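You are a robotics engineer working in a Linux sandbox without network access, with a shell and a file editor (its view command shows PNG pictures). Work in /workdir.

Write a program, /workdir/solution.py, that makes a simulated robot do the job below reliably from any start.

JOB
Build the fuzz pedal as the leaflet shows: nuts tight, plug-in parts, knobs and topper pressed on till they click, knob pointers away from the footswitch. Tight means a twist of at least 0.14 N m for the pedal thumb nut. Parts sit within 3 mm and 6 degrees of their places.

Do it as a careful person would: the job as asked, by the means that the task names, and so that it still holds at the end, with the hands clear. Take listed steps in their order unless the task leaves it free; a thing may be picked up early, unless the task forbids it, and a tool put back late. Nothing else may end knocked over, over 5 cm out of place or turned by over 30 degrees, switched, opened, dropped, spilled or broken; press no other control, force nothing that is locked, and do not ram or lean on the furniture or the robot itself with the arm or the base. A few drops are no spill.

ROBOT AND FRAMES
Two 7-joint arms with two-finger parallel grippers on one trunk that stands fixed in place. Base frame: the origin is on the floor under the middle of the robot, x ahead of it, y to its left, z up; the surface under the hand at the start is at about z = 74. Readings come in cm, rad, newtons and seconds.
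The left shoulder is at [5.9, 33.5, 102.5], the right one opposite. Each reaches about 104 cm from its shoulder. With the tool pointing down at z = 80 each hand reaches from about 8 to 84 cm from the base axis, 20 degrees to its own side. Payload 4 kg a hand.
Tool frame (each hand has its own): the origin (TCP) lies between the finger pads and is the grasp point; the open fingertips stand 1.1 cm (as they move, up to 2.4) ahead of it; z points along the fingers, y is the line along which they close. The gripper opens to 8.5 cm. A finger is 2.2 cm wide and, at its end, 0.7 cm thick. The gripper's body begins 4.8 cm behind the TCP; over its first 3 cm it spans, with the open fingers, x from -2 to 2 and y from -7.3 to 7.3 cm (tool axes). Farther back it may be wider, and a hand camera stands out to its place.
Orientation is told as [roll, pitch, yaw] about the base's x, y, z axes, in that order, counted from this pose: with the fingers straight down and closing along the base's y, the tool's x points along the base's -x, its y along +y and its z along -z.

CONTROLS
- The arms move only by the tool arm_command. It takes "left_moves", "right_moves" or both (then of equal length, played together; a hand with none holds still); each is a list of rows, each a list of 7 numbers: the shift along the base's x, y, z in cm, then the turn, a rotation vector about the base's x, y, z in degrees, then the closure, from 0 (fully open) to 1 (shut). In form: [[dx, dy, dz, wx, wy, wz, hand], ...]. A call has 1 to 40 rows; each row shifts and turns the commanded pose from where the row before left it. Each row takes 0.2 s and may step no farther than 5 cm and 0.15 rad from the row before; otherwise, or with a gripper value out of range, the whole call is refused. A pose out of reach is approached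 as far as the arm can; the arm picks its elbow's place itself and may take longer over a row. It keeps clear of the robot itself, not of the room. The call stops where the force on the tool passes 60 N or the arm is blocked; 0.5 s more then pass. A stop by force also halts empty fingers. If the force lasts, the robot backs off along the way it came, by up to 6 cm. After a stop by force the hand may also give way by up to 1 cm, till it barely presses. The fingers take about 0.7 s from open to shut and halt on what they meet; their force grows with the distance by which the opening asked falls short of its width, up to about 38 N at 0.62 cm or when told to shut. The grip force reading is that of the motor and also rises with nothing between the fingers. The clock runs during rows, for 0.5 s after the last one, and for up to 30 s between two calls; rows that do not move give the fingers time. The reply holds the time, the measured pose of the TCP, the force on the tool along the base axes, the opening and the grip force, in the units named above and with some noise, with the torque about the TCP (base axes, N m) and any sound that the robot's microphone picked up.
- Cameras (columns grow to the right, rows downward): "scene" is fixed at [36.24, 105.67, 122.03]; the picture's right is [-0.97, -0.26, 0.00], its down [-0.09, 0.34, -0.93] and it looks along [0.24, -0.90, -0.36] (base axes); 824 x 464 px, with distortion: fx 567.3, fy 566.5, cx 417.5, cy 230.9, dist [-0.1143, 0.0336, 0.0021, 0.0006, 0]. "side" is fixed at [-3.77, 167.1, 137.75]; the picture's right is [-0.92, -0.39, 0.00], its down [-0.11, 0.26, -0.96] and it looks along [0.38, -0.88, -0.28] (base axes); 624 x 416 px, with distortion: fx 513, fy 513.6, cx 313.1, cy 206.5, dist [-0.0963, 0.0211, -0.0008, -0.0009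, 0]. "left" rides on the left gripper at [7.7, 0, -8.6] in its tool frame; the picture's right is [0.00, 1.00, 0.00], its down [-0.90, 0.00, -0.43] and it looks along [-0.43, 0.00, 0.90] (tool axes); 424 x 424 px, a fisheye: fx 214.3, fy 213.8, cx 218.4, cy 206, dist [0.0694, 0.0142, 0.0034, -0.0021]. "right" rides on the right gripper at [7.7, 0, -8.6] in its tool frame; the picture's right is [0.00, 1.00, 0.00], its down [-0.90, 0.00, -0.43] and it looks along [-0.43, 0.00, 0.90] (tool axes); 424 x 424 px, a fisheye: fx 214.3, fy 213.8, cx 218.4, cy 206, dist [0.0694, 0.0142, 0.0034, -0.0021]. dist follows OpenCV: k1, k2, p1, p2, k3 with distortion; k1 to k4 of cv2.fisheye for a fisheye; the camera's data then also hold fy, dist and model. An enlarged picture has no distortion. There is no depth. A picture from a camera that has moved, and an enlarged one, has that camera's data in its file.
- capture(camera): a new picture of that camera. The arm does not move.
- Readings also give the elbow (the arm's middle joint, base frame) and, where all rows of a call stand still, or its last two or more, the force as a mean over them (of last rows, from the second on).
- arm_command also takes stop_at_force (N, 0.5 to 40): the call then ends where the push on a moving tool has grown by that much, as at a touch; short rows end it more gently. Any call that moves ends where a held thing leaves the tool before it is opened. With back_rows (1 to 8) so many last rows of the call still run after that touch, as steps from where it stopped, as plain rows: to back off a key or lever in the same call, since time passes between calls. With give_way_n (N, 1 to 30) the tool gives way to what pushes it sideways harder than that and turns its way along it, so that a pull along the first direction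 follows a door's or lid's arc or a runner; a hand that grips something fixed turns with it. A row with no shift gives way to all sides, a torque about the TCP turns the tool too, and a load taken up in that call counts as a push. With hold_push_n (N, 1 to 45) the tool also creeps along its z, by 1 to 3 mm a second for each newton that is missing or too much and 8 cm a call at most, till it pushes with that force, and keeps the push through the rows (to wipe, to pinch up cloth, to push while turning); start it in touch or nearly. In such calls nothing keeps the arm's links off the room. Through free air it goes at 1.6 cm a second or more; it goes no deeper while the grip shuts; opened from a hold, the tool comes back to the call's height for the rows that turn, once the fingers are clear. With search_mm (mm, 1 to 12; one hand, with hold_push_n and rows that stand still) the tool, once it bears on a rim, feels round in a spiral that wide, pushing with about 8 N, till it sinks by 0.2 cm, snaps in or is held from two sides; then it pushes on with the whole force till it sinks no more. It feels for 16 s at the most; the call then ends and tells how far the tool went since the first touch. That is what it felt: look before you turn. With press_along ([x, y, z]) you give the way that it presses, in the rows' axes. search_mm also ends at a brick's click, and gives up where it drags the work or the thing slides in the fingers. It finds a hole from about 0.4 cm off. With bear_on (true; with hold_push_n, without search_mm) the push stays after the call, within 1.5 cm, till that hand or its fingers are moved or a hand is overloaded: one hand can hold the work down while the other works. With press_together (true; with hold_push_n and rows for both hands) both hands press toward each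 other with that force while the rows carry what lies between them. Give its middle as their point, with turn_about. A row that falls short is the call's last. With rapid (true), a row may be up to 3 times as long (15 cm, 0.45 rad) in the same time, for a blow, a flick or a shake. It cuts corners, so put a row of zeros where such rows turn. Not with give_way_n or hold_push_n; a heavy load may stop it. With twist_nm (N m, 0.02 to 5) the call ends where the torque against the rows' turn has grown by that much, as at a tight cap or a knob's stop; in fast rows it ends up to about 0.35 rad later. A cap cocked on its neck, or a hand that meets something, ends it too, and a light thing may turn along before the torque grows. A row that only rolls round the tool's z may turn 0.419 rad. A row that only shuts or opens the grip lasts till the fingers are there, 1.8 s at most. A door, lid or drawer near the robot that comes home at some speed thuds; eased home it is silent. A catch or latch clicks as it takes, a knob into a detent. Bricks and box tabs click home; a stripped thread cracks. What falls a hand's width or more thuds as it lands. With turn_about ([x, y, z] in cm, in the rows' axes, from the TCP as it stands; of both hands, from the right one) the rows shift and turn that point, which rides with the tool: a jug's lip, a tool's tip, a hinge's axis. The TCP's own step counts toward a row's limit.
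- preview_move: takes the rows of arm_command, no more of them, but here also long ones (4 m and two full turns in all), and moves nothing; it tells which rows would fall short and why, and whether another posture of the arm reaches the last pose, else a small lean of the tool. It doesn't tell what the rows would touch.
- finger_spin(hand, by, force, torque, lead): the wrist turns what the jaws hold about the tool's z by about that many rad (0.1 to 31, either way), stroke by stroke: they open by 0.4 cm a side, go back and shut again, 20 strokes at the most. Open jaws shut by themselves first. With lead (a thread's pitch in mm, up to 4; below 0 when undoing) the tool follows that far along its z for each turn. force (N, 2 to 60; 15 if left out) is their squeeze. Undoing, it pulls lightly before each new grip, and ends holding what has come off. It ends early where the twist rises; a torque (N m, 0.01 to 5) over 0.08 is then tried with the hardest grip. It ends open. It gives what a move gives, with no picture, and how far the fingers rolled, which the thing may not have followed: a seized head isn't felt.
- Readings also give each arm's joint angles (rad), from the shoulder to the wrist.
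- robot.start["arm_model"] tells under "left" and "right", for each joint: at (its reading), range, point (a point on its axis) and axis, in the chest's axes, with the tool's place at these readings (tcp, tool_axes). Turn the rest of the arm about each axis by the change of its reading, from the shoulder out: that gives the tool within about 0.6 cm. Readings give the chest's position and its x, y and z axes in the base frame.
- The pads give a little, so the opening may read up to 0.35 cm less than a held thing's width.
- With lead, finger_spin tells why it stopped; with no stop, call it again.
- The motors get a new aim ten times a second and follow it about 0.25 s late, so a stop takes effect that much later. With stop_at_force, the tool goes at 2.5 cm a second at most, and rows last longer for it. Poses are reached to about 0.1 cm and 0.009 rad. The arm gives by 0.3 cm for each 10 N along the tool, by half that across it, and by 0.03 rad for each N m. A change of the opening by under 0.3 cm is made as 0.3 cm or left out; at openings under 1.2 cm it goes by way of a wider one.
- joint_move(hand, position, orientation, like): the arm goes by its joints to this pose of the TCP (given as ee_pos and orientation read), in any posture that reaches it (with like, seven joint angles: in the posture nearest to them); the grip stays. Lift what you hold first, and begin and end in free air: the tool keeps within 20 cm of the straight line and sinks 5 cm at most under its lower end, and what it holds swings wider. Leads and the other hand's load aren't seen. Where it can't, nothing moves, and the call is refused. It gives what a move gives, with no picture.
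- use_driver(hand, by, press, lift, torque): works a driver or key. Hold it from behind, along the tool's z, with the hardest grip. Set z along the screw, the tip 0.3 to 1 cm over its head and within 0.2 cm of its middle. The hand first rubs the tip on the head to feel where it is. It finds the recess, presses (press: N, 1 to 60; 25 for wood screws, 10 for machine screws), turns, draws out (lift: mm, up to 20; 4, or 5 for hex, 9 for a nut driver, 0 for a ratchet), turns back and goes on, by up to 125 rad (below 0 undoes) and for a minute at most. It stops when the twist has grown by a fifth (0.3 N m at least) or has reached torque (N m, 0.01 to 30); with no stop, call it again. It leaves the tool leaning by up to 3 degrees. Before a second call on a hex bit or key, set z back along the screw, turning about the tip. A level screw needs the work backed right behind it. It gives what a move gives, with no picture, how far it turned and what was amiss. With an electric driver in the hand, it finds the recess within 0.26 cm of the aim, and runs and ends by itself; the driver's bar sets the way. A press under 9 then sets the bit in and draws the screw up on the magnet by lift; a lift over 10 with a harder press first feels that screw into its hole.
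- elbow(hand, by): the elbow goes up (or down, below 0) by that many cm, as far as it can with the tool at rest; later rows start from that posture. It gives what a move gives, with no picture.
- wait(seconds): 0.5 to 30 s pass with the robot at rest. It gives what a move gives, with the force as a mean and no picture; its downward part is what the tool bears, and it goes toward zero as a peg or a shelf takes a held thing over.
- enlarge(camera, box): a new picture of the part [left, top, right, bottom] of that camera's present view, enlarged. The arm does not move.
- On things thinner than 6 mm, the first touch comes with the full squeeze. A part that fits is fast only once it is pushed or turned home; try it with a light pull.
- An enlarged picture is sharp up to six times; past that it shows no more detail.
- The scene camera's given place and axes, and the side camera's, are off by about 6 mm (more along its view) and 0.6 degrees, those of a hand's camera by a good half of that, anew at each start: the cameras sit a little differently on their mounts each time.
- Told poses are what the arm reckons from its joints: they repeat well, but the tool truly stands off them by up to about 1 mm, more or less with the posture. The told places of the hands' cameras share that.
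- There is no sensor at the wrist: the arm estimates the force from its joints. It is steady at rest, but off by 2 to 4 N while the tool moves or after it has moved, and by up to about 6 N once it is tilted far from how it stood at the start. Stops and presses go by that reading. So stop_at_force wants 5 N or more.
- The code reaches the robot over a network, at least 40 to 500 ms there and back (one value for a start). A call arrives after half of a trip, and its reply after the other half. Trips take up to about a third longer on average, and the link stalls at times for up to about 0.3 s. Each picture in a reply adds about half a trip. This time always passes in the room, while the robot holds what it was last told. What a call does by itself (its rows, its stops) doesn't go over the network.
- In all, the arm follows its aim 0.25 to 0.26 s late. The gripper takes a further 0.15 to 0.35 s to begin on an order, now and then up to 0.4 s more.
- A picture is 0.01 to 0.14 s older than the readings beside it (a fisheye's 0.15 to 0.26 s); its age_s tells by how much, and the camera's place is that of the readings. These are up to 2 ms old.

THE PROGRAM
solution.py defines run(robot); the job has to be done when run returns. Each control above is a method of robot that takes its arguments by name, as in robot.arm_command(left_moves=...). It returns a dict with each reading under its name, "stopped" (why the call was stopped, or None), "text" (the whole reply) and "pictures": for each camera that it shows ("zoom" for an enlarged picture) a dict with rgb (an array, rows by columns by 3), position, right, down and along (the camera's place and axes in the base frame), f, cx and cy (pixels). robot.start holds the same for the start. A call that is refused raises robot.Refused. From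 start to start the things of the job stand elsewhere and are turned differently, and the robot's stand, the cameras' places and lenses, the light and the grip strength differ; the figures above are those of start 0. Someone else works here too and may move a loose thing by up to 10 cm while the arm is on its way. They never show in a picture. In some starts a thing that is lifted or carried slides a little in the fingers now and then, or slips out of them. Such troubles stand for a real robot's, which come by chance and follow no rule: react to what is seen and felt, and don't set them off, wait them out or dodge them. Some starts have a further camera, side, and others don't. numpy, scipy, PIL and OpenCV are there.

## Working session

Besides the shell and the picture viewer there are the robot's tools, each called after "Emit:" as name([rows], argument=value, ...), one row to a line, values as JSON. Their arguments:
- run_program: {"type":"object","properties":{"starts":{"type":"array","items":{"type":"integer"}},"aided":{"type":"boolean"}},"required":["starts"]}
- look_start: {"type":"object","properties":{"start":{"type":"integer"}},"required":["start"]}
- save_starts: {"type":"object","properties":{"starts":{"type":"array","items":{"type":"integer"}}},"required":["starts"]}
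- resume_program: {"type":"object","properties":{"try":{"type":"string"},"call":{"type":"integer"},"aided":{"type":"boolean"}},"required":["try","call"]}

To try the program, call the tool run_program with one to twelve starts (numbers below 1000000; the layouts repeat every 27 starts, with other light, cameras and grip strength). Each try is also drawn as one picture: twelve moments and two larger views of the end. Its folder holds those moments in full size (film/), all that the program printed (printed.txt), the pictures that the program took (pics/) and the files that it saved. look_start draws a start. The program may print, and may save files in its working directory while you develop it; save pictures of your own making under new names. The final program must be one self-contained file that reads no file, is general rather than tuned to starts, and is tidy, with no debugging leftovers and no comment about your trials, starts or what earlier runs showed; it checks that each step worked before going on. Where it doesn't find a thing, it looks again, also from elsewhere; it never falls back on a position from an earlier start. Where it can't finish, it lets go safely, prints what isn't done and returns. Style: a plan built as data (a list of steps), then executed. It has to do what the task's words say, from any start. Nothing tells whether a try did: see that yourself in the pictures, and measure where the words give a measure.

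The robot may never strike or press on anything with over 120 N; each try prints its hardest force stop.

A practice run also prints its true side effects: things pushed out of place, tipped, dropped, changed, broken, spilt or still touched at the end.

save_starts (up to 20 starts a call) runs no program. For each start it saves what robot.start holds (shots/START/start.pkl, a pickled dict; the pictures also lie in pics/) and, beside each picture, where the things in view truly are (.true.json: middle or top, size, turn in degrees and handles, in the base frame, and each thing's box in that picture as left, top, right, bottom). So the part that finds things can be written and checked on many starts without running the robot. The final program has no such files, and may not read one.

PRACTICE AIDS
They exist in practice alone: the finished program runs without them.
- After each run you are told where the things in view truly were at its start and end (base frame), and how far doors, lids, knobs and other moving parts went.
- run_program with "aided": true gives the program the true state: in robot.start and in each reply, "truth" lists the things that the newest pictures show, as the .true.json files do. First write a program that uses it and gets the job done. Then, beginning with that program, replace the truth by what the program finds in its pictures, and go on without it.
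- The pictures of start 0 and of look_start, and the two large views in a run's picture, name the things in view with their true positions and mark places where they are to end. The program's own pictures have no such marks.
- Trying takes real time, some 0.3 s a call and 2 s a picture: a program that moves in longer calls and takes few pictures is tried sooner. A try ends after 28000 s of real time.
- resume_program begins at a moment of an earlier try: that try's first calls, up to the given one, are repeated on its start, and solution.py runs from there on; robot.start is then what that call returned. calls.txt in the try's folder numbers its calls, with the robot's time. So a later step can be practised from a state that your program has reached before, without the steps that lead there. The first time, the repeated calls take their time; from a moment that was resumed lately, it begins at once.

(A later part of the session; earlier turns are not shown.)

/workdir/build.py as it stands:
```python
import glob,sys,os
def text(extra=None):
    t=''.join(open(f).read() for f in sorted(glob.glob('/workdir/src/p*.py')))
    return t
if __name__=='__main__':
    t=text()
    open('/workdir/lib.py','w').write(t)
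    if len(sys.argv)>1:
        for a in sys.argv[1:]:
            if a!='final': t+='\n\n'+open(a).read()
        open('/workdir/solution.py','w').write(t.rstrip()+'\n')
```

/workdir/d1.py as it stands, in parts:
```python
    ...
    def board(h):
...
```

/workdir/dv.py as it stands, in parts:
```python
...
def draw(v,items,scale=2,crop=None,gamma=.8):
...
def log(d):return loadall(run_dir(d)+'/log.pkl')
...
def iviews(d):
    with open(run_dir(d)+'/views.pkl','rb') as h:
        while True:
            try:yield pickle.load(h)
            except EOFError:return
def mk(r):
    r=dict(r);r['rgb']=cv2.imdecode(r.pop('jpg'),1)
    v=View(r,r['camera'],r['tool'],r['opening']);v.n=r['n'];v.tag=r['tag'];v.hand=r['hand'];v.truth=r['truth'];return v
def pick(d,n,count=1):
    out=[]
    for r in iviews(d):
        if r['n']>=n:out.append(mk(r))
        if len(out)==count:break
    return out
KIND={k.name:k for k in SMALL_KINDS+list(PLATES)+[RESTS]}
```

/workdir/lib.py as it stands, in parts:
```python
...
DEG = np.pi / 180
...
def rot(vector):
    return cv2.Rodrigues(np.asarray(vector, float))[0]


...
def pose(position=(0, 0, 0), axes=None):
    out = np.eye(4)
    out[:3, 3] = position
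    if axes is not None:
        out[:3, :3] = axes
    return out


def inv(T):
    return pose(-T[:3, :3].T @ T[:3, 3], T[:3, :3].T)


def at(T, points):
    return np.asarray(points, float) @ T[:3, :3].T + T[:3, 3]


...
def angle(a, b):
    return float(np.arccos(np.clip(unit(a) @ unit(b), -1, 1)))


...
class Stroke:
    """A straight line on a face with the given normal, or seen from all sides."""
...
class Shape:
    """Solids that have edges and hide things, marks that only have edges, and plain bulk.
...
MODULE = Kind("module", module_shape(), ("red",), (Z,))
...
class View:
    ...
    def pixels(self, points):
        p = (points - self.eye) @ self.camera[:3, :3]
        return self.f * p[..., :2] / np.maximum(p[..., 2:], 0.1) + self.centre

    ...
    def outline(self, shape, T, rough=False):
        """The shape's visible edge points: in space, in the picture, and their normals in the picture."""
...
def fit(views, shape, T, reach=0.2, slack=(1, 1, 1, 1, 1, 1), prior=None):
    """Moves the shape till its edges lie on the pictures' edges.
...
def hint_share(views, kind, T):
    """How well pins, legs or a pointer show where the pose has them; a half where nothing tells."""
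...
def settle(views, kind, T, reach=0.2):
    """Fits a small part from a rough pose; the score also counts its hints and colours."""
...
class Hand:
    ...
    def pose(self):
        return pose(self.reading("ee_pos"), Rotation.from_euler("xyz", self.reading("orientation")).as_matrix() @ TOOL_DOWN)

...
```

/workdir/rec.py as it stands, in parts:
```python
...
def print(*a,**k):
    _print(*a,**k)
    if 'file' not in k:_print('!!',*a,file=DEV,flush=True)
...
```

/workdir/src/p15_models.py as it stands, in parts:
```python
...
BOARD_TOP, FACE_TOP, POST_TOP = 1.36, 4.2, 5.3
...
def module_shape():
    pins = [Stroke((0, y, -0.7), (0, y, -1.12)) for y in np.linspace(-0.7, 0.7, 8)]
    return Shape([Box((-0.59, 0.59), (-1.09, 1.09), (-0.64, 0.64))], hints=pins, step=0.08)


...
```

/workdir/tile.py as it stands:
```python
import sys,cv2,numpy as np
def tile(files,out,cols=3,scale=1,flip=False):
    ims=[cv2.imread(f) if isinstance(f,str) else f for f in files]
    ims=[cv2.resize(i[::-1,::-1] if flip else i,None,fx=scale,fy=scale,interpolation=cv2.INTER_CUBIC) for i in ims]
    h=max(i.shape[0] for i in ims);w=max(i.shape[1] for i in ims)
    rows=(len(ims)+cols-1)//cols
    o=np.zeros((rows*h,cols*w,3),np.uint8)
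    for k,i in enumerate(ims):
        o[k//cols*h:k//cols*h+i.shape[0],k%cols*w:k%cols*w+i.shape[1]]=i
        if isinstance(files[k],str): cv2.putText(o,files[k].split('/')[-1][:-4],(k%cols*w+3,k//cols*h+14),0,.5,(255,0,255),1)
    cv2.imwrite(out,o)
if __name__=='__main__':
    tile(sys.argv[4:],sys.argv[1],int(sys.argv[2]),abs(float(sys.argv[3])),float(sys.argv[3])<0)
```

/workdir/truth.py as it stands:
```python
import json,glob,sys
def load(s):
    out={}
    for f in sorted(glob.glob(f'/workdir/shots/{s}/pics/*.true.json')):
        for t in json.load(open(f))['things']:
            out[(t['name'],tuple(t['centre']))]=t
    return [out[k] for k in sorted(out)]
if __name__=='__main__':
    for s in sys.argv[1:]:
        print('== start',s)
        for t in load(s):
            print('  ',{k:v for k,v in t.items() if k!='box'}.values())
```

View /workdir/pics/a.png

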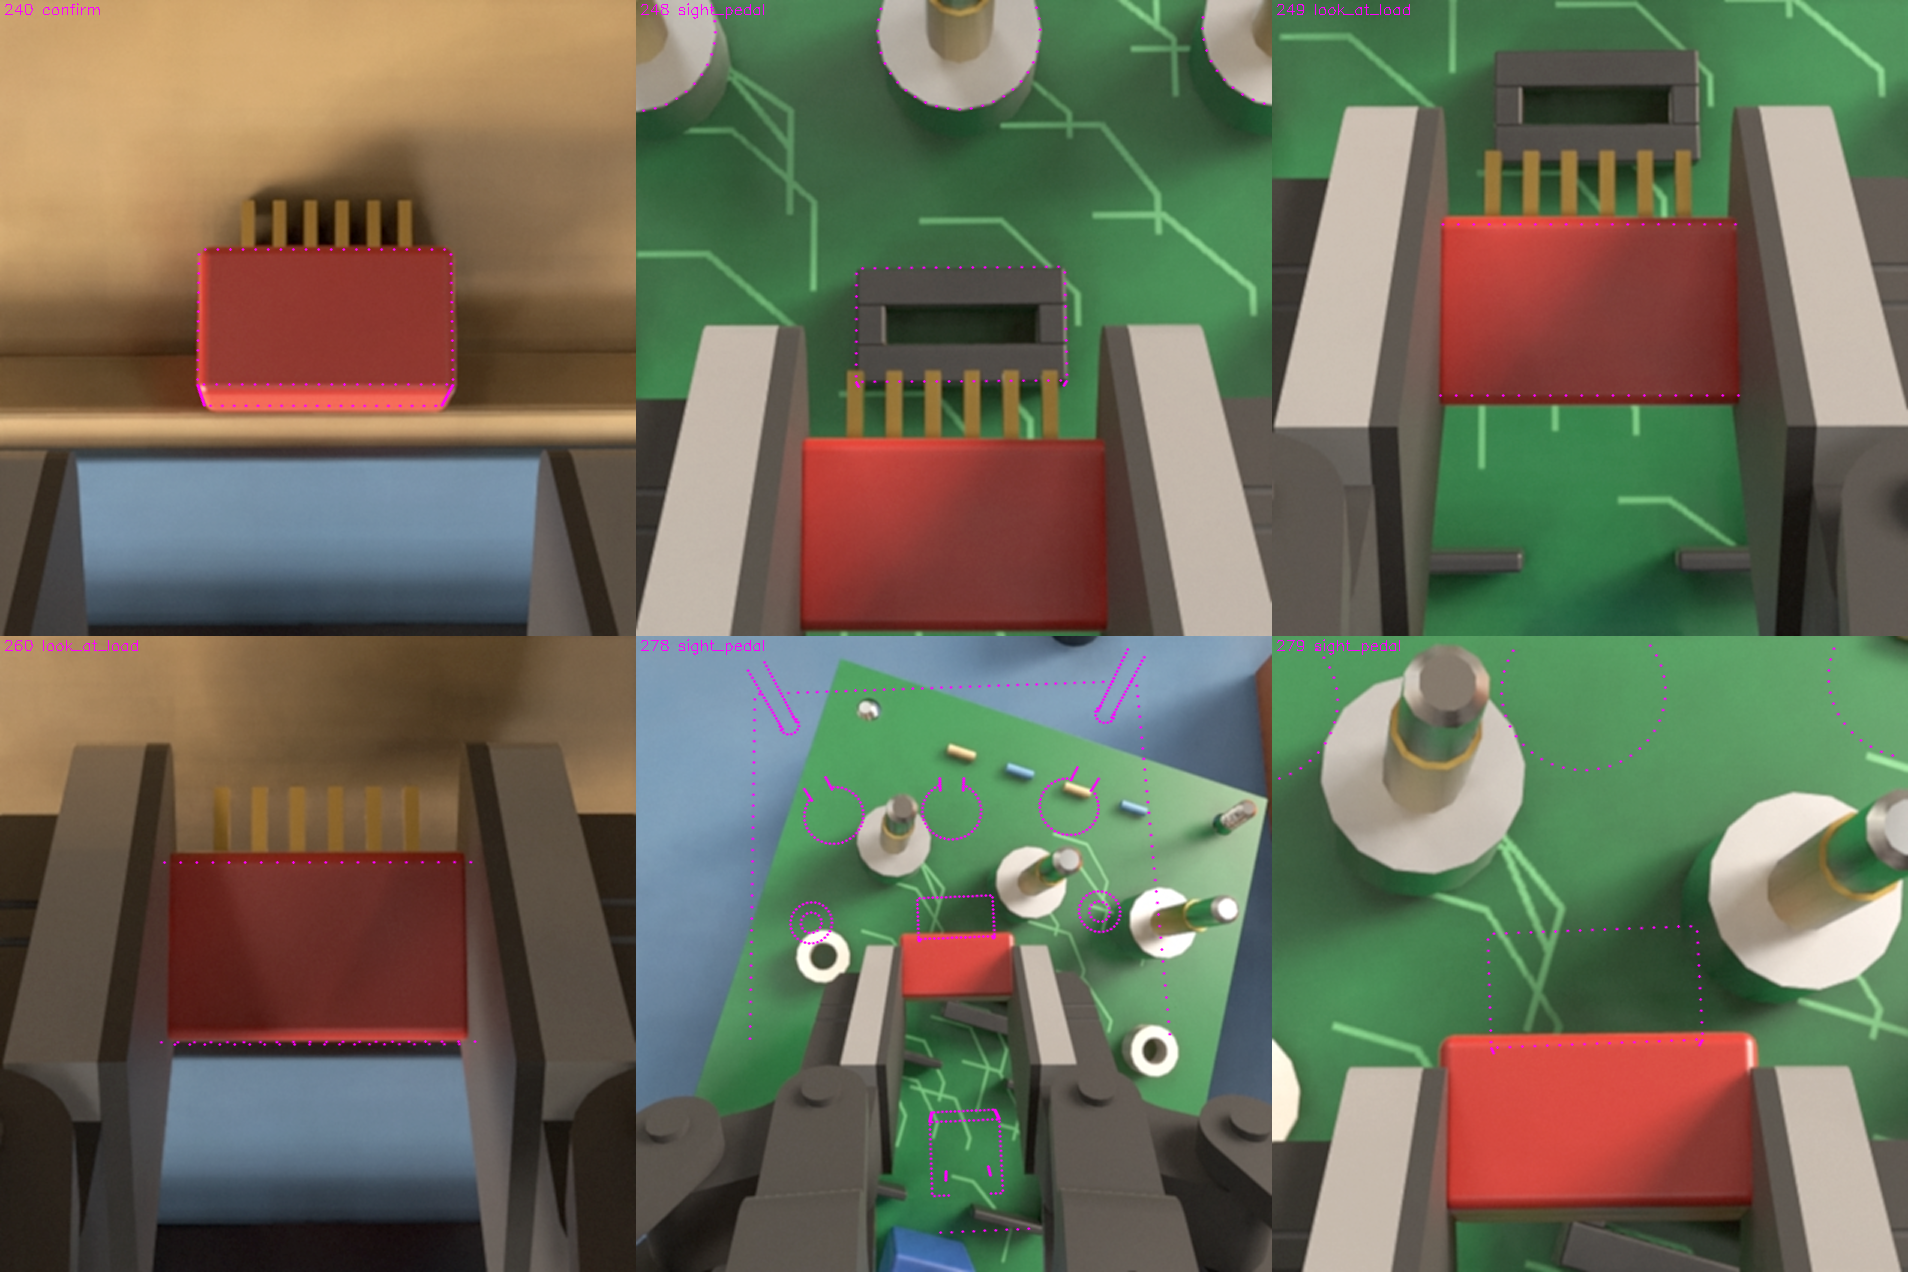

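```bash
cd /workdir && grep -E " rec " runs/023_start5/dev.txt | cut -c1-120; python3 - <<'E'
from dv import *
S=pickle.load(open('runs/023_start5/stateS157.pkl','rb'))
for n,T,a in S['loose']:print(n,T[:3,3],a)
E
sed -n 40,80p dv.py; python3 truth.py 5 | cut -c1-150
```

```text
  37 rec [ 61.1 -33.2] red knob 0.97 t0; 1.0s
  43 rec [ 51.8 -25.3] module 0.74 t179; topper 0.54 t88; 13.5s
  49 rec [ 72.7 -40.4] teal knob 0.91 t89; black knob 0.37 t89; 2.2s
  56 rec [53.6 20.9] thumb nut 0.66 t1; topper 0.41 t14; 10.4s
  63 rec [ 88.3 -24.8] topper 0.72 t0; spacer 0.28 t76; 1.7s
  69 rec [54.3 -5.5] battery 0.78 t1; topper 0.40 t93; 9.4s
  76 rec [53.8  9.3] thumb nut 0.66 t1; topper 0.43 t14; 9.4s
  83 rec [ 61.4 -17.5] thumb nut 0.81 t0; 1.3s
  89 rec [ 82.6 -30.6] black knob 0.92 t0; 1.2s
  95 rec [ 53.2 -19.1] thumb nut 0.82 t0; 1.2s
  102 rec [57.7 24.9] spacer 0.83 t179; 0.8s
  108 rec [55.  14.6] spacer 0.79 t179; 0.6s
  114 rec [54.9 43.7] spacer 0.71 t176; transistor 0.45 t10; 2.9s
  120 rec [57.9 39.6] spacer 0.68 t89; transistor 0.35 t89; 3.6s
  126 rec [97.9 10.6] spacer 0.36 t62; transistor 0.36 t14; 5.1s
  132 rec [97.1  8.9] spacer 0.52 t93; topper 0.49 t95; 5.4s
  139 rec [ 59.8 -12.9] transistor 0.68 t89; topper 0.32 t91; 5.4s
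  146 rec [96.7  7.2] transistor 0.48 t10; topper 0.45 t90; 11.1s
  153 rec [ 61.1 -24.6] transistor 0.66 t90; spacer 0.26 t73; 4.2s
circuit board [74.1   14.461 74.871] True
wall frame [ 73.515 -20.005  75.043] True
face plate [74.114 30.477 72.057] True
red knob [ 60.98  -33.321  75.992] True
module [ 51.234 -25.347  74.632] True
teal knob [ 72.32  -40.283  75.016] False
thumb nut [53.285 20.707 75.692] True
topper [ 88.689 -25.013  74.592] True
battery [53.383 -6.837 75.907] True
thumb nut [53.448  9.189 75.692] True
thumb nut [ 61.262 -17.616  75.692] True
black knob [ 82.574 -30.931  75.992] True
thumb nut [ 53.177 -19.131  75.692] True
spacer [57.563 24.805 75.692] True
spacer [54.849 14.415 75.692] True
spacer [54.678 43.495 74.592] True
spacer [57.769 39.452 74.692] True
spacer [96.145  8.942 74.692] True
transistor [ 59.822 -13.162  75.602] True
transistor [ 61.334 -24.706  75.602] True
def sheet(V,out='pics/a.png',cols=4,scale=1):tile([label(v.rgb[...,::-1],f'{v.n} {v.tag}') for v in V],out,cols,scale)
def iviews(d):
    with open(run_dir(d)+'/views.pkl','rb') as h:
        while True:
            try:yield pickle.load(h)
            except EOFError:return
def mk(r):
    r=dict(r);r['rgb']=cv2.imdecode(r.pop('jpg'),1)
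    v=View(r,r['camera'],r['tool'],r['opening']);v.n=r['n'];v.tag=r['tag'];v.hand=r['hand'];v.truth=r['truth'];return v
def pick(d,n,count=1):
    out=[]
    for r in iviews(d):
        if r['n']>=n:out.append(mk(r))
        if len(out)==count:break
    return out
KIND={k.name:k for k in SMALL_KINDS+list(PLATES)+[RESTS]}
== start 5
   dict_values(['block battery', [53.4, -6.8, 75.9], [4.8, 2.6, 1.7], 38.0, 0, [75.1, 76.8]])
   dict_values(['board spacer', [54.6, 43.5, 74.6], [1.4, 1.4, 1.2], -109.0, 0, [74.0, 75.2]])
   dict_values(['board spacer', [54.8, 14.5, 75.7], [1.4, 1.4, 1.2], 128.0, 0, [75.1, 76.3]])
   dict_values(['board spacer', [57.5, 24.9, 75.7], [1.4, 1.4, 1.2], -90.0, 0, [75.1, 76.3]])
   dict_values(['board spacer', [57.7, 39.5, 74.6], [1.4, 1.4, 1.2], -180.0, 90, [73.7, 75.6]])
   dict_values(['clipping module', [51.3, -25.4, 74.9], [2.2, 1.2, 1.8], -113.0, 180, [74.0, 75.8]])
   dict_values(['fuzz circuit board', [74.0, 14.5, 78.3], [12.2, 16.2, 4.7], -90.0, 0, [76.0, 80.7]])
   dict_values(['germanium transistor', [59.9, -12.9, 75.6], [1.0, 1.0, 1.7], 5.0, 90, [75.1, 76.1]])
   dict_values(['germanium transistor', [61.6, -24.7, 75.6], [1.0, 1.0, 1.7], 80.0, 90, [75.1, 76.1]])
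   dict_values(['pedal base', [72.5, -2.5, 78.3], [13.0, 17.0, 6.3], -90.0, 0, [75.1, 81.4]])
   dict_values(['pedal face plate', [74.0, 30.5, 77.3], [13.0, 17.0, 2.8], -90.0, 1, [75.8, 78.8]])
   dict_values(['pedal thumb nut', [53.2, -19.1, 75.7], [2.1, 2.1, 1.2], -106.0, 0, [75.1, 76.3]])
   dict_values(['pedal thumb nut', [53.2, 20.8, 75.7], [2.1, 2.1, 1.2], -21.0, 0, [75.1, 76.3]])
   dict_values(['pedal thumb nut', [53.4, 9.3, 75.7], [2.1, 2.1, 1.2], 112.0, 0, [75.1, 76.3]])
   dict_values(['pedal thumb nut', [61.3, -17.6, 75.7], [2.1, 2.1, 1.2], -87.0, 0, [75.1, 76.3]])
   dict_values(['pedal wall frame', [73.5, -20.0, 77.1], [13.5, 17.0, 4.0], -90.0, 0, [75.1, 79.1]])
```

```bash
cd /workdir && cat > t24.py <<'E'
from dv import *
V=[v for v in pick('runs/023_start4',101,3)]
print([v.n for v in V])
S=pickle.load(open('runs/023_start4/stateS138.pkl','rb'))
T=[T for n,T,a in S['loose'] if n=='module'][0]
ims=[]
for q in range(4):
    R=T@pose(axes=rot(q*np.pi/2*Y))
    r=fit(V,MODULE.shape,fit(V,MODULE.shape,R,.15,(1,1,1,.5,.5,.5)).pose,.08,(1,1,1,.5,.5,.5))
    hints=Shape(bulk=MODULE.shape.solid,hints=MODULE.shape.hints,step=.03)
    print(q,r.pose[:3,2],round(r.score,2),'hint',hint_share(V,MODULE,r.pose),[len(v.outline(hints,r.pose,True)[0]) for v in V],settle(V,MODULE,R,.15).score)
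    if q<4:ims+=[draw(v,[(Shape(marks=MODULE.shape.drawn+MODULE.shape.hints,bulk=MODULE.shape.solid,step=.05),r.pose)],1.5,330) for v in V]
tile(ims,'pics/a.png',6,1)
E
python3 t24.py
```

```text
[101, 103, 105]
0 [-0.733  0.012  0.68 ] 0.67 hint 0.5 [0, 0, 16] 0.7553450500149355
1 [-0.649 -0.003 -0.761] 0.65 hint 0.005608755129958961 [56, 56, 56] 0.5846958922300668
2 [ 0.733 -0.012 -0.68 ] 0.67 hint 0.008891928864569083 [56, 56, 56] 0.5974461605926424
3 [0.649 0.003 0.761] 0.65 hint 0.5 [8, 0, 0] 0.7541568950934534
```

View /workdir/pics/a.png

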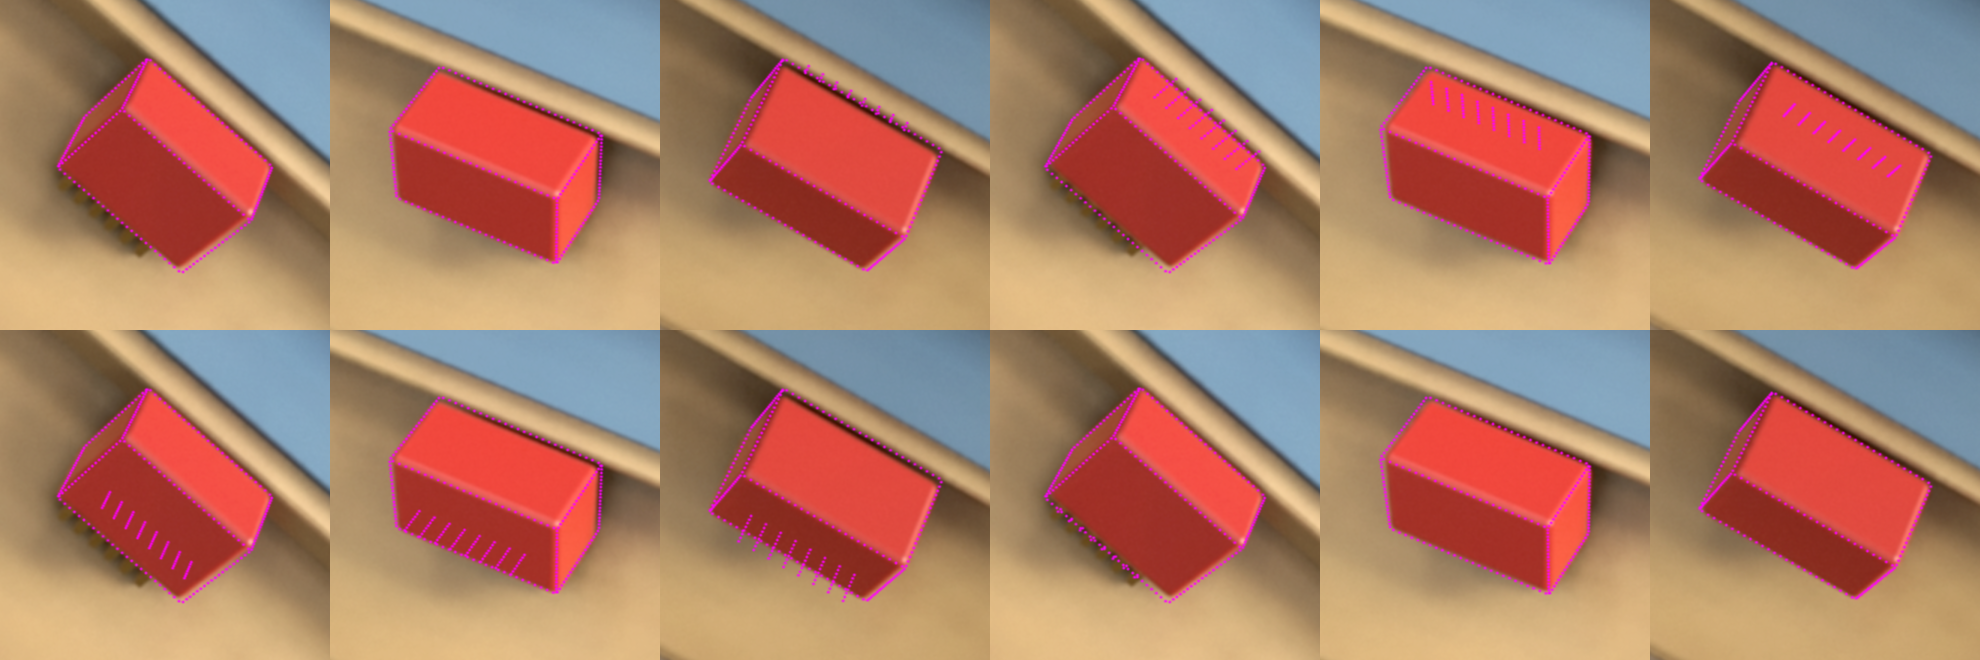

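```bash
cd /workdir; python3 - <<'E'
from dv import *
for d,rng,name in (('runs/023_start1',range(303,313),'transistor'),('runs/023_start1',range(344,356),'transistor'),('runs/023_start1',range(381,392),'transistor'),('runs/023_start4',range(253,261),'module')):
    for n,call,k,q in log(d):
        if n in rng:
            tr=[(t['centre'],t['tilt']) for t in q.get('truth') or [] if name in t['name'] and t['centre'][2]>77]
            b=[(t['centre'],t['yaw']) for t in q.get('truth') or [] if 'circuit' in t['name']]
            h='left' if 'left_moves' in k else 'right'
            print(n,call,k.get('hold_push_n'),q[h+'_ee_pos'],q[h+'_force'],q[h+'_gripper_force'],tr,b)
    print()
E
```

```text
303 arm_command None [72.54, -6.53, 81.48] [0.8, 0.7, 0.0] 39.4 [([73.0, -8.3, 79.4], 3)] [([72.4, -12.5, 79.7], -90.0)]
304 arm_command None [72.65, -6.59, 81.03] [-0.8, 2.9, 4.2] 37.9 [([73.1, -8.4, 79.0], 2)] [([72.5, -12.5, 79.7], -90.0)]
305 arm_command 6.0 [72.67, -6.63, 80.9] [-2.4, 2.2, 7.0] 38.9 [([73.2, -8.4, 78.9], 3)] [([72.6, -12.5, 79.7], -90.0)]
306 arm_command None [72.67, -6.62, 80.88] [-4.0, 3.4, 9.9] 38.4 [([73.2, -8.4, 78.8], 3)] [([72.6, -12.5, 79.7], -90.0)]
307 arm_command 6.0 [72.68, -6.6, 80.86] [-0.7, 1.5, 6.3] 38.9 [([73.2, -8.4, 78.8], 3)] [([72.6, -12.5, 79.7], -90.0)]
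308 arm_command 15 [72.74, -6.65, 80.56] [-3.8, 2.6, 14.9] 38.7 [([73.2, -8.4, 78.6], 6)] [([72.6, -12.5, 79.7], -90.0)]
309 arm_command None [72.73, -6.63, 80.45] [-0.1, 0.3, -0.3] 0.0 [([73.2, -8.4, 78.6], 5)] [([72.6, -12.5, 79.7], -90.0)]
310 arm_command None [72.61, -6.55, 81.74] [-0.6, 1.5, -0.3] 0.1 [([73.2, -8.4, 78.6], 5)] [([72.6, -12.5, 79.7], -90.0)]
311 arm_command None [72.57, -6.5, 84.21] [0.9, 0.6, -0.6] 0.0 [([73.2, -8.4, 78.6], 5)] [([72.6, -12.5, 79.7], -90.0)]Traceback (most recent call last):
  File "<stdin>", line 8, in <module>
KeyError: 'right_ee_pos'
```

```bash
cd /workdir && cat > tl.py <<'E'
"""python3 tl.py rundir n0 n1 name: truth beside readings"""
from dv import *
import sys
d,a,b,name=sys.argv[1],int(sys.argv[2]),int(sys.argv[3]),sys.argv[4]
for n,call,k,q in log('runs/'+d):
    if a<=n<=b and call!='enlarge':
        h=k.get('hand') or ('left' if 'left_moves' in k else 'right')
        P=np.array(q[h+'_ee_pos'])
        tr=[(t['centre'],t['tilt']) for t in q.get('truth') or [] if name in t['name'] and np.linalg.norm(t['centre']-P)<5]
        bb=[(t['centre'],t['yaw'],t['tilt']) for t in q.get('truth') or [] if 'circuit' in t['name']]
        print(n,k.get('hold_push_n',''),P,q[h+'_force'],q[h+'_opening'],*tr,*bb,'SNAP'*('snap' in q['text']))
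E
python3 tl.py 023_start1 345 354 transistor; echo; python3 tl.py 023_start1 381 390 transistor; echo; python3 tl.py 023_start4 253 259 module; echo; grep -n "snap" runs/023_start0/dev.txt | cut -c1-20; python3 tl.py 023_start0 254 262 module; python3 tl.py 023_start0 294 303 trans;  python3 tl.py 023_start0 337 346 trans
```

```text
345  [ 72.37 -18.29  81.34] [0.1, 1.5, 2.3] 0.91 ([73.2, -16.7, 79.2], 3) ([72.6, -12.5, 79.7], -90.0, 0) 
346  [ 72.37 -18.32  81.1 ] [0.9, 0.9, 2.2] 0.91 ([73.2, -16.7, 79.0], 4) ([72.5, -12.6, 79.7], -90.0, 0) 
347 6.0 [ 72.39 -18.27  81.09] [-1.4, 0.7, 7.2] 0.91 ([73.2, -16.7, 78.9], 4) ([72.6, -12.5, 79.7], -90.0, 0) 
348  [ 72.41 -18.24  80.94] [-2.1, 0.2, 12.1] 0.91 ([73.2, -16.7, 78.8], 6) ([72.6, -12.5, 79.7], -90.0, 0) 
349 6.0 [ 72.43 -18.26  80.94] [0.0, 1.7, 5.9] 0.91 ([73.2, -16.7, 78.8], 6) ([72.6, -12.6, 79.7], -90.0, 0) 
350 15 [ 72.54 -18.09  80.8 ] [-3.7, 1.6, 14.5] 0.91 ([73.3, -16.6, 78.7], 14) ([72.6, -12.6, 79.7], -90.0, 0) 
351 25 [ 72.58 -18.01  80.38] [-4.7, 1.7, 24.1] 0.91 ([73.3, -16.6, 78.7], 17) ([72.6, -12.6, 79.7], -90.0, 0) 
352 35 [ 72.58 -18.02  80.33] [-9.4, 0.5, 34.9] 0.91 ([73.3, -16.6, 78.7], 17) ([72.6, -12.6, 79.7], -90.0, 0) 
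353 45 [ 72.53 -18.    80.25] [-16.2, -1.4, 45.2] 0.96 ([73.3, -16.6, 78.7], 17) ([72.6, -12.6, 79.7], -90.0, 0) 
354  [ 59.54 -40.31  78.3 ] [2.2, 1.6, 0.7] 0.91 ([59.6, -38.7, 76.8], 106) ([72.4, -12.6, 79.7], -91.0, 0) 

381  [ 72.02 -18.47  81.49] [1.5, 1.7, 1.8] 0.91 ([72.9, -16.8, 79.3], 1) ([72.4, -12.6, 79.7], -91.0, 0) 
382  [ 72.08 -18.49  81.09] [0.9, 1.2, 2.3] 0.91 ([73.0, -16.8, 79.0], 1) ([72.4, -12.6, 79.7], -91.0, 0) 
383 6.0 [ 72.09 -18.5   81.07] [0.9, 0.2, 5.9] 0.91 ([73.0, -16.8, 79.0], 1) ([72.4, -12.6, 79.7], -91.0, 0) 
384  [ 72.11 -18.48  80.96] [-1.3, -0.6, 9.8] 0.91 ([73.0, -16.8, 78.9], 1) ([72.4, -12.6, 79.7], -91.0, 0) 
385 6.0 [ 72.06 -18.51  80.95] [1.0, 1.4, 6.1] 0.91 ([72.9, -16.8, 78.9], 2) ([72.4, -12.6, 79.7], -91.0, 0) 
386 15 [ 72.16 -18.44  80.81] [-1.2, 0.5, 13.6] 0.91 ([73.0, -16.8, 78.7], 5) ([72.4, -12.6, 79.7], -91.0, 0) 
387 25 [ 72.21 -18.45  80.22] [-5.5, 0.0, 23.0] 0.91 ([73.1, -16.8, 78.5], 1) ([72.5, -12.6, 79.7], -91.0, 0) SNAP
388  [ 72.21 -18.53  80.21] [0.5, 2.0, 1.7] 1.6 ([73.0, -16.9, 78.6], 1) ([72.5, -12.7, 79.7], -91.0, 0) 
389  [ 71.93 -18.39  81.03] [1.0, 2.1, -0.5] 1.6 ([72.9, -16.8, 78.6], 1) ([72.4, -12.6, 79.7], -91.0, 0) 
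390  [ 72.01 -18.48  83.57] [1.1, 0.2, -0.2] 1.6 ([72.4, -12.6, 79.7], -91.0, 0) 

253  [72.3  2.5 81.6] [-0.1, 1.1, -0.7] 2.2 ([73.3, 2.4, 79.8], 91) ([72.4, 2.4, 79.7], -90.0, 0) 
254  [72.34  2.49 80.7 ] [-0.3, 1.0, 0.8] 2.2 ([73.3, 2.4, 78.9], 91) ([72.4, 2.4, 79.7], -90.0, 0) 
255 15 [72.44  2.48 80.65] [-3.5, 3.0, 14.1] 2.2 ([73.4, 2.4, 78.8], 92) ([72.5, 2.4, 79.7], -90.0, 0) 
256 25 [72.43  2.47 80.64] [-8.6, 5.8, 25.3] 2.2 ([73.4, 2.4, 78.8], 92) ([72.5, 2.4, 79.7], -90.0, 0) 
257 35 [72.43  2.46 80.63] [-13.6, 7.9, 35.3] 2.2 ([73.5, 2.4, 78.8], 92) ([72.6, 2.4, 79.7], -90.0, 0) 
258 45 [72.46  2.48 80.55] [-18.4, 10.2, 44.9] 2.2 ([73.5, 2.4, 78.8], 91) ([72.6, 2.4, 79.7], -90.0, 0) 
259  [51.15 -7.63 77.16] [-0.6, 1.0, -1.9] 2.2 ([51.8, -7.7, 75.2], 42) ([69.5, 1.4, 82.7], -106.0, 8) 

250:  260 t479 press
294:  301 t558 press
340:  344 t650 press
254  [71.25 -2.54 81.62] [1.1, 2.9, -0.8] 2.21 ([73.2, -2.6, 79.6], 2) ([72.6, -2.5, 79.7], -90.0, 0) 
255  [71.19 -2.48 81.34] [0.1, 0.7, -0.4] 2.21 ([73.1, -2.5, 79.3], 1) ([72.6, -2.5, 79.7], -90.0, 0) 
256 6.0 [71.17 -2.46 81.13] [-0.7, 0.9, 6.0] 2.21 ([73.1, -2.5, 79.1], 2) ([72.6, -2.5, 79.7], -90.0, 0) 
257  [71.16 -2.46 81.15] [-0.4, -0.5, 2.2] 2.21 ([73.1, -2.5, 79.1], 1) ([72.5, -2.5, 79.7], -90.0, 0) 
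258 6.0 [71.18 -2.46 81.13] [-1.9, -0.4, 6.7] 2.21 ([73.1, -2.5, 79.1], 2) ([72.6, -2.5, 79.7], -90.0, 0) 
259 15 [71.18 -2.42 80.92] [-7.0, 0.0, 14.7] 2.21 ([73.1, -2.5, 78.9], 2) ([72.6, -2.5, 79.7], -90.0, 0) 
260 25 [71.23 -2.41 80.58] [-7.8, -1.4, 23.3] 2.21 ([73.2, -2.4, 78.6], 0) ([72.6, -2.5, 79.7], -90.0, 0) SNAP
261  [71.21 -2.41 80.58] [1.3, 1.0, -1.3] 2.96 ([73.2, -2.4, 78.6], 0) ([72.6, -2.5, 79.7], -90.0, 0) 
262  [71.23 -2.54 81.26] [1.0, 1.1, -2.1] 2.96 ([73.1, -2.5, 78.6], 0) ([72.5, -2.5, 79.7], -90.0, 0) 
294  [71.35  2.79 85.68] [2.1, 0.6, -0.6] 0.91 ([73.0, 1.7, 83.9], 3) ([72.5, -2.5, 79.7], -90.0, 0) 
295  [71.34  2.71 81.98] [0.9, 0.6, -1.0] 0.91 ([73.0, 1.6, 80.2], 3) ([72.5, -2.5, 79.7], -90.0, 0) 
296  [71.32  2.73 81.22] [2.0, 1.2, -1.6] 0.91 ([73.0, 1.6, 79.5], 3) ([72.5, -2.5, 79.7], -90.0, 0) 
297  [71.48  2.71 81.31] [1.8, -0.1, -0.4] 0.91 ([73.1, 1.7, 79.6], 3) ([72.5, -2.5, 79.7], -90.0, 0) 
298  [71.37  2.72 81.32] [1.7, 0.8, -0.1] 0.91 ([73.0, 1.6, 79.6], 3) ([72.5, -2.5, 79.7], -90.0, 0) 
299  [71.42  2.76 80.73] [0.4, 0.5, 4.8] 0.91 ([73.1, 1.7, 79.0], 3) ([72.5, -2.5, 79.7], -90.0, 0) 
300 6.0 [71.45  2.78 80.63] [-0.3, -0.1, 6.0] 0.91 ([73.1, 1.7, 78.9], 3) ([72.6, -2.5, 79.7], -90.0, 0) 
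301 15 [71.54  2.78 80.26] [-1.7, -1.9, 13.8] 0.91 ([73.2, 1.7, 78.5], 1) ([72.6, -2.5, 79.7], -90.0, 0) SNAP
302  [71.53  2.75 80.27] [2.2, 0.2, 0.0] 1.61 ([73.2, 1.7, 78.6], 1) ([72.6, -2.5, 79.7], -90.0, 0) 
303  [71.38  2.77 81.51] [0.8, -0.2, 0.2] 1.61 ([73.1, 1.7, 78.6], 1) ([72.5, -2.5, 79.7], -90.0, 0) 
338  [71.24 -7.98 85.75] [-0.4, -0.1, 2.8] 0.91 ([73.1, -7.0, 84.0], 1) ([72.5, -2.5, 79.7], -90.0, 0) 
339  [71.36 -7.86 82.06] [-0.1, 1.6, 2.3] 0.91 ([73.2, -6.8, 80.3], 1) ([72.5, -2.5, 79.7], -90.0, 0) 
340  [71.36 -7.89 81.34] [0.4, 1.2, 2.2] 0.91 ([73.2, -6.8, 79.6], 1) ([72.5, -2.5, 79.7], -90.0, 0) 
341  [71.27 -7.73 81.26] [1.4, 1.1, 2.0] 0.91 ([73.1, -6.7, 79.5], 1) ([72.5, -2.5, 79.7], -90.0, 0) 
342  [71.29 -7.72 80.67] [0.2, 1.3, 4.7] 0.91 ([73.1, -6.7, 78.9], 1) ([72.5, -2.5, 79.7], -90.0, 0) 
343 6.0 [71.33 -7.78 80.53] [0.3, 1.7, 6.2] 0.91 ([73.1, -6.7, 78.8], 1) ([72.5, -2.5, 79.7], -90.0, 0) 
344 15 [71.34 -7.82 80.24] [-1.7, 3.0, 14.6] 0.91 ([73.2, -6.7, 78.5], 0) ([72.6, -2.5, 79.7], -90.0, 0) SNAP
345  [71.32 -7.81 80.24] [0.8, 1.5, 2.0] 1.61 ([73.2, -6.7, 78.6], 0) ([72.6, -2.5, 79.7], -90.0, 0) 
346  [71.28 -7.65 81.65] [0.6, 1.6, 1.4] 1.61 ([73.2, -6.7, 78.6], 0) ([72.6, -2.5, 79.7], -90.0, 0) 
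```

```bash
cd /workdir
cat > t25.py <<'E'
from dv import *
import re
for d in sorted(glob.glob('runs/017_start*')+glob.glob('runs/023_start*')):
    f=d+'/stock.pkl' if '017' in d else sorted(glob.glob(d+'/stateS*.pkl'))[0]
    S=pickle.load(open(f,'rb'))
    out=''
    for name in('module','transistor'):
      for n,T,a in S['loose']:
        if n!=name:continue
        best=[]
        for r in iviews(d):
            if r['tag']=='examine' and np.linalg.norm(mk(r).pixels(T[:3,3])-212)<130 if r['tag']=='examine' and np.linalg.norm(r['camera'][:2,3]-T[:2,3])<14 else False:best.append(mk(r))
            if len(best)==3:break
        k=KIND[n]
        if len(best)==3:out+=f' {n[:3]} t{angle(T[:3,2],Z)/DEG:.0f} '+'/'.join('%.2f'%hint_share(best,k,T@pose(axes=rot(q*np.pi/2*Y))) for q in ((0,1,2,3) if k is MODULE else (0,2)))
    print(d[5:],out)
E
python3 - <<'E'
p='/workdir/src/p15_models.py';s=open(p).read()
s=s.replace('''    pins = [Stroke((0, y, -0.7), (0, y, -1.12)) for y in np.linspace(-0.7, 0.7, 8)]
''','''    pins = [Stroke((0, y + side, -0.7), (0, y + side, -1.12)) for y in np.linspace(-0.7, 0.7, 6) for side in (-0.06, 0.06)]
''')
open(p,'w').write(s)
E
python3 build.py; python3 t25.py
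```

```text
017_start0 
017_start1 
017_start2 
017_start3 
017_start4 
017_start5 Traceback (most recent call last):
  File "/workdir/t25.py", line 5, in <module>
    S=pickle.load(open(f,'rb'))
                  ~~~~^^^^^^^^
FileNotFoundError: [Errno 2] No such file or directory: 'runs/017_start6/stock.pkl'
```

```bash
cd /workdir && cat > t25.py <<'E'
from dv import *
import os
for d in sorted(glob.glob('runs/017_start*')+glob.glob('runs/023_start*')):
    f=d+'/stock.pkl' if '017' in d else sorted(glob.glob(d+'/stateS*.pkl'))[0]
    if not os.path.exists(f):continue
    S=pickle.load(open(f,'rb'))
    out='';R=[r for r in iviews(d) if r['n']<175]
    def sees(r,p):
        q=at(inv(r['camera']),p);uv=r['f']*q[:2]/q[2]+[r['cx'],r['cy']]
        return np.linalg.norm(uv-212)<120 and q[2]<27
    for name in('module','transistor'):
      for n,T,a in S['loose']:
        if n!=name:continue
        best=[mk(r) for r in R if sees(r,T[:3,3]) and r['f']>900][:3]
        k=KIND[n]
        if len(best)==3:out+=f' | {n[:3]} t{angle(T[:3,2],Z)/DEG:.0f} '+'/'.join('%.2f'%hint_share(best,k,T@pose(axes=rot(q*np.pi/2*Y))) for q in ((0,1,2,3) if k is MODULE else (0,2)))
    print(d[5:],out)
E
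python3 t25.py
```

```text
017_start0  | mod t90 0.93/0.03/0.01/0.50 | tra t90 0.88/0.02 | tra t90 0.86/0.05
017_start1  | mod t75 0.87/0.50/0.08/0.01 | tra t90 0.84/0.03 | tra t90 0.85/0.10
017_start2  | mod t90 0.83/0.06/0.04/0.50 | tra t80 0.86/0.02 | tra t90 0.88/0.03
017_start3  | mod t90 0.92/0.01/0.01/0.50 | tra t90 0.88/0.03 | tra t90 0.88/0.03
017_start4  | mod t48 0.00/0.01/0.01/0.31 | tra t90 0.88/0.07 | tra t90 0.80/0.01
017_start5  | mod t180 0.61/0.03/0.50/0.05 | tra t90 0.87/0.17 | tra t90 0.87/0.04
017_start7  | mod t90 0.93/0.01/0.00/0.50 | tra t90 0.86/0.03 | tra t90 0.87/0.02
017_start8  | mod t90 0.70/0.01/0.01/0.06 | tra t90 0.88/0.04 | tra t34 0.50/0.16
023_start0  | mod t90 0.90/0.03/0.01/0.50 | tra t90 0.88/0.02 | tra t90 0.87/0.04
023_start1  | mod t76 0.88/0.50/0.07/0.01 | tra t90 0.85/0.04 | tra t90 0.86/0.10
023_start3  | mod t90 0.91/0.01/0.01/0.50 | tra t90 0.90/0.02 | tra t90 0.88/0.04
023_start4  | mod t47 0.00/0.01/0.01/0.33 | tra t90 0.86/0.06 | tra t90 0.83/0.01
023_start5  | mod t180 0.64/0.02/0.50/0.05 | tra t90 0.87/0.15 | tra t90 0.87/0.05
```

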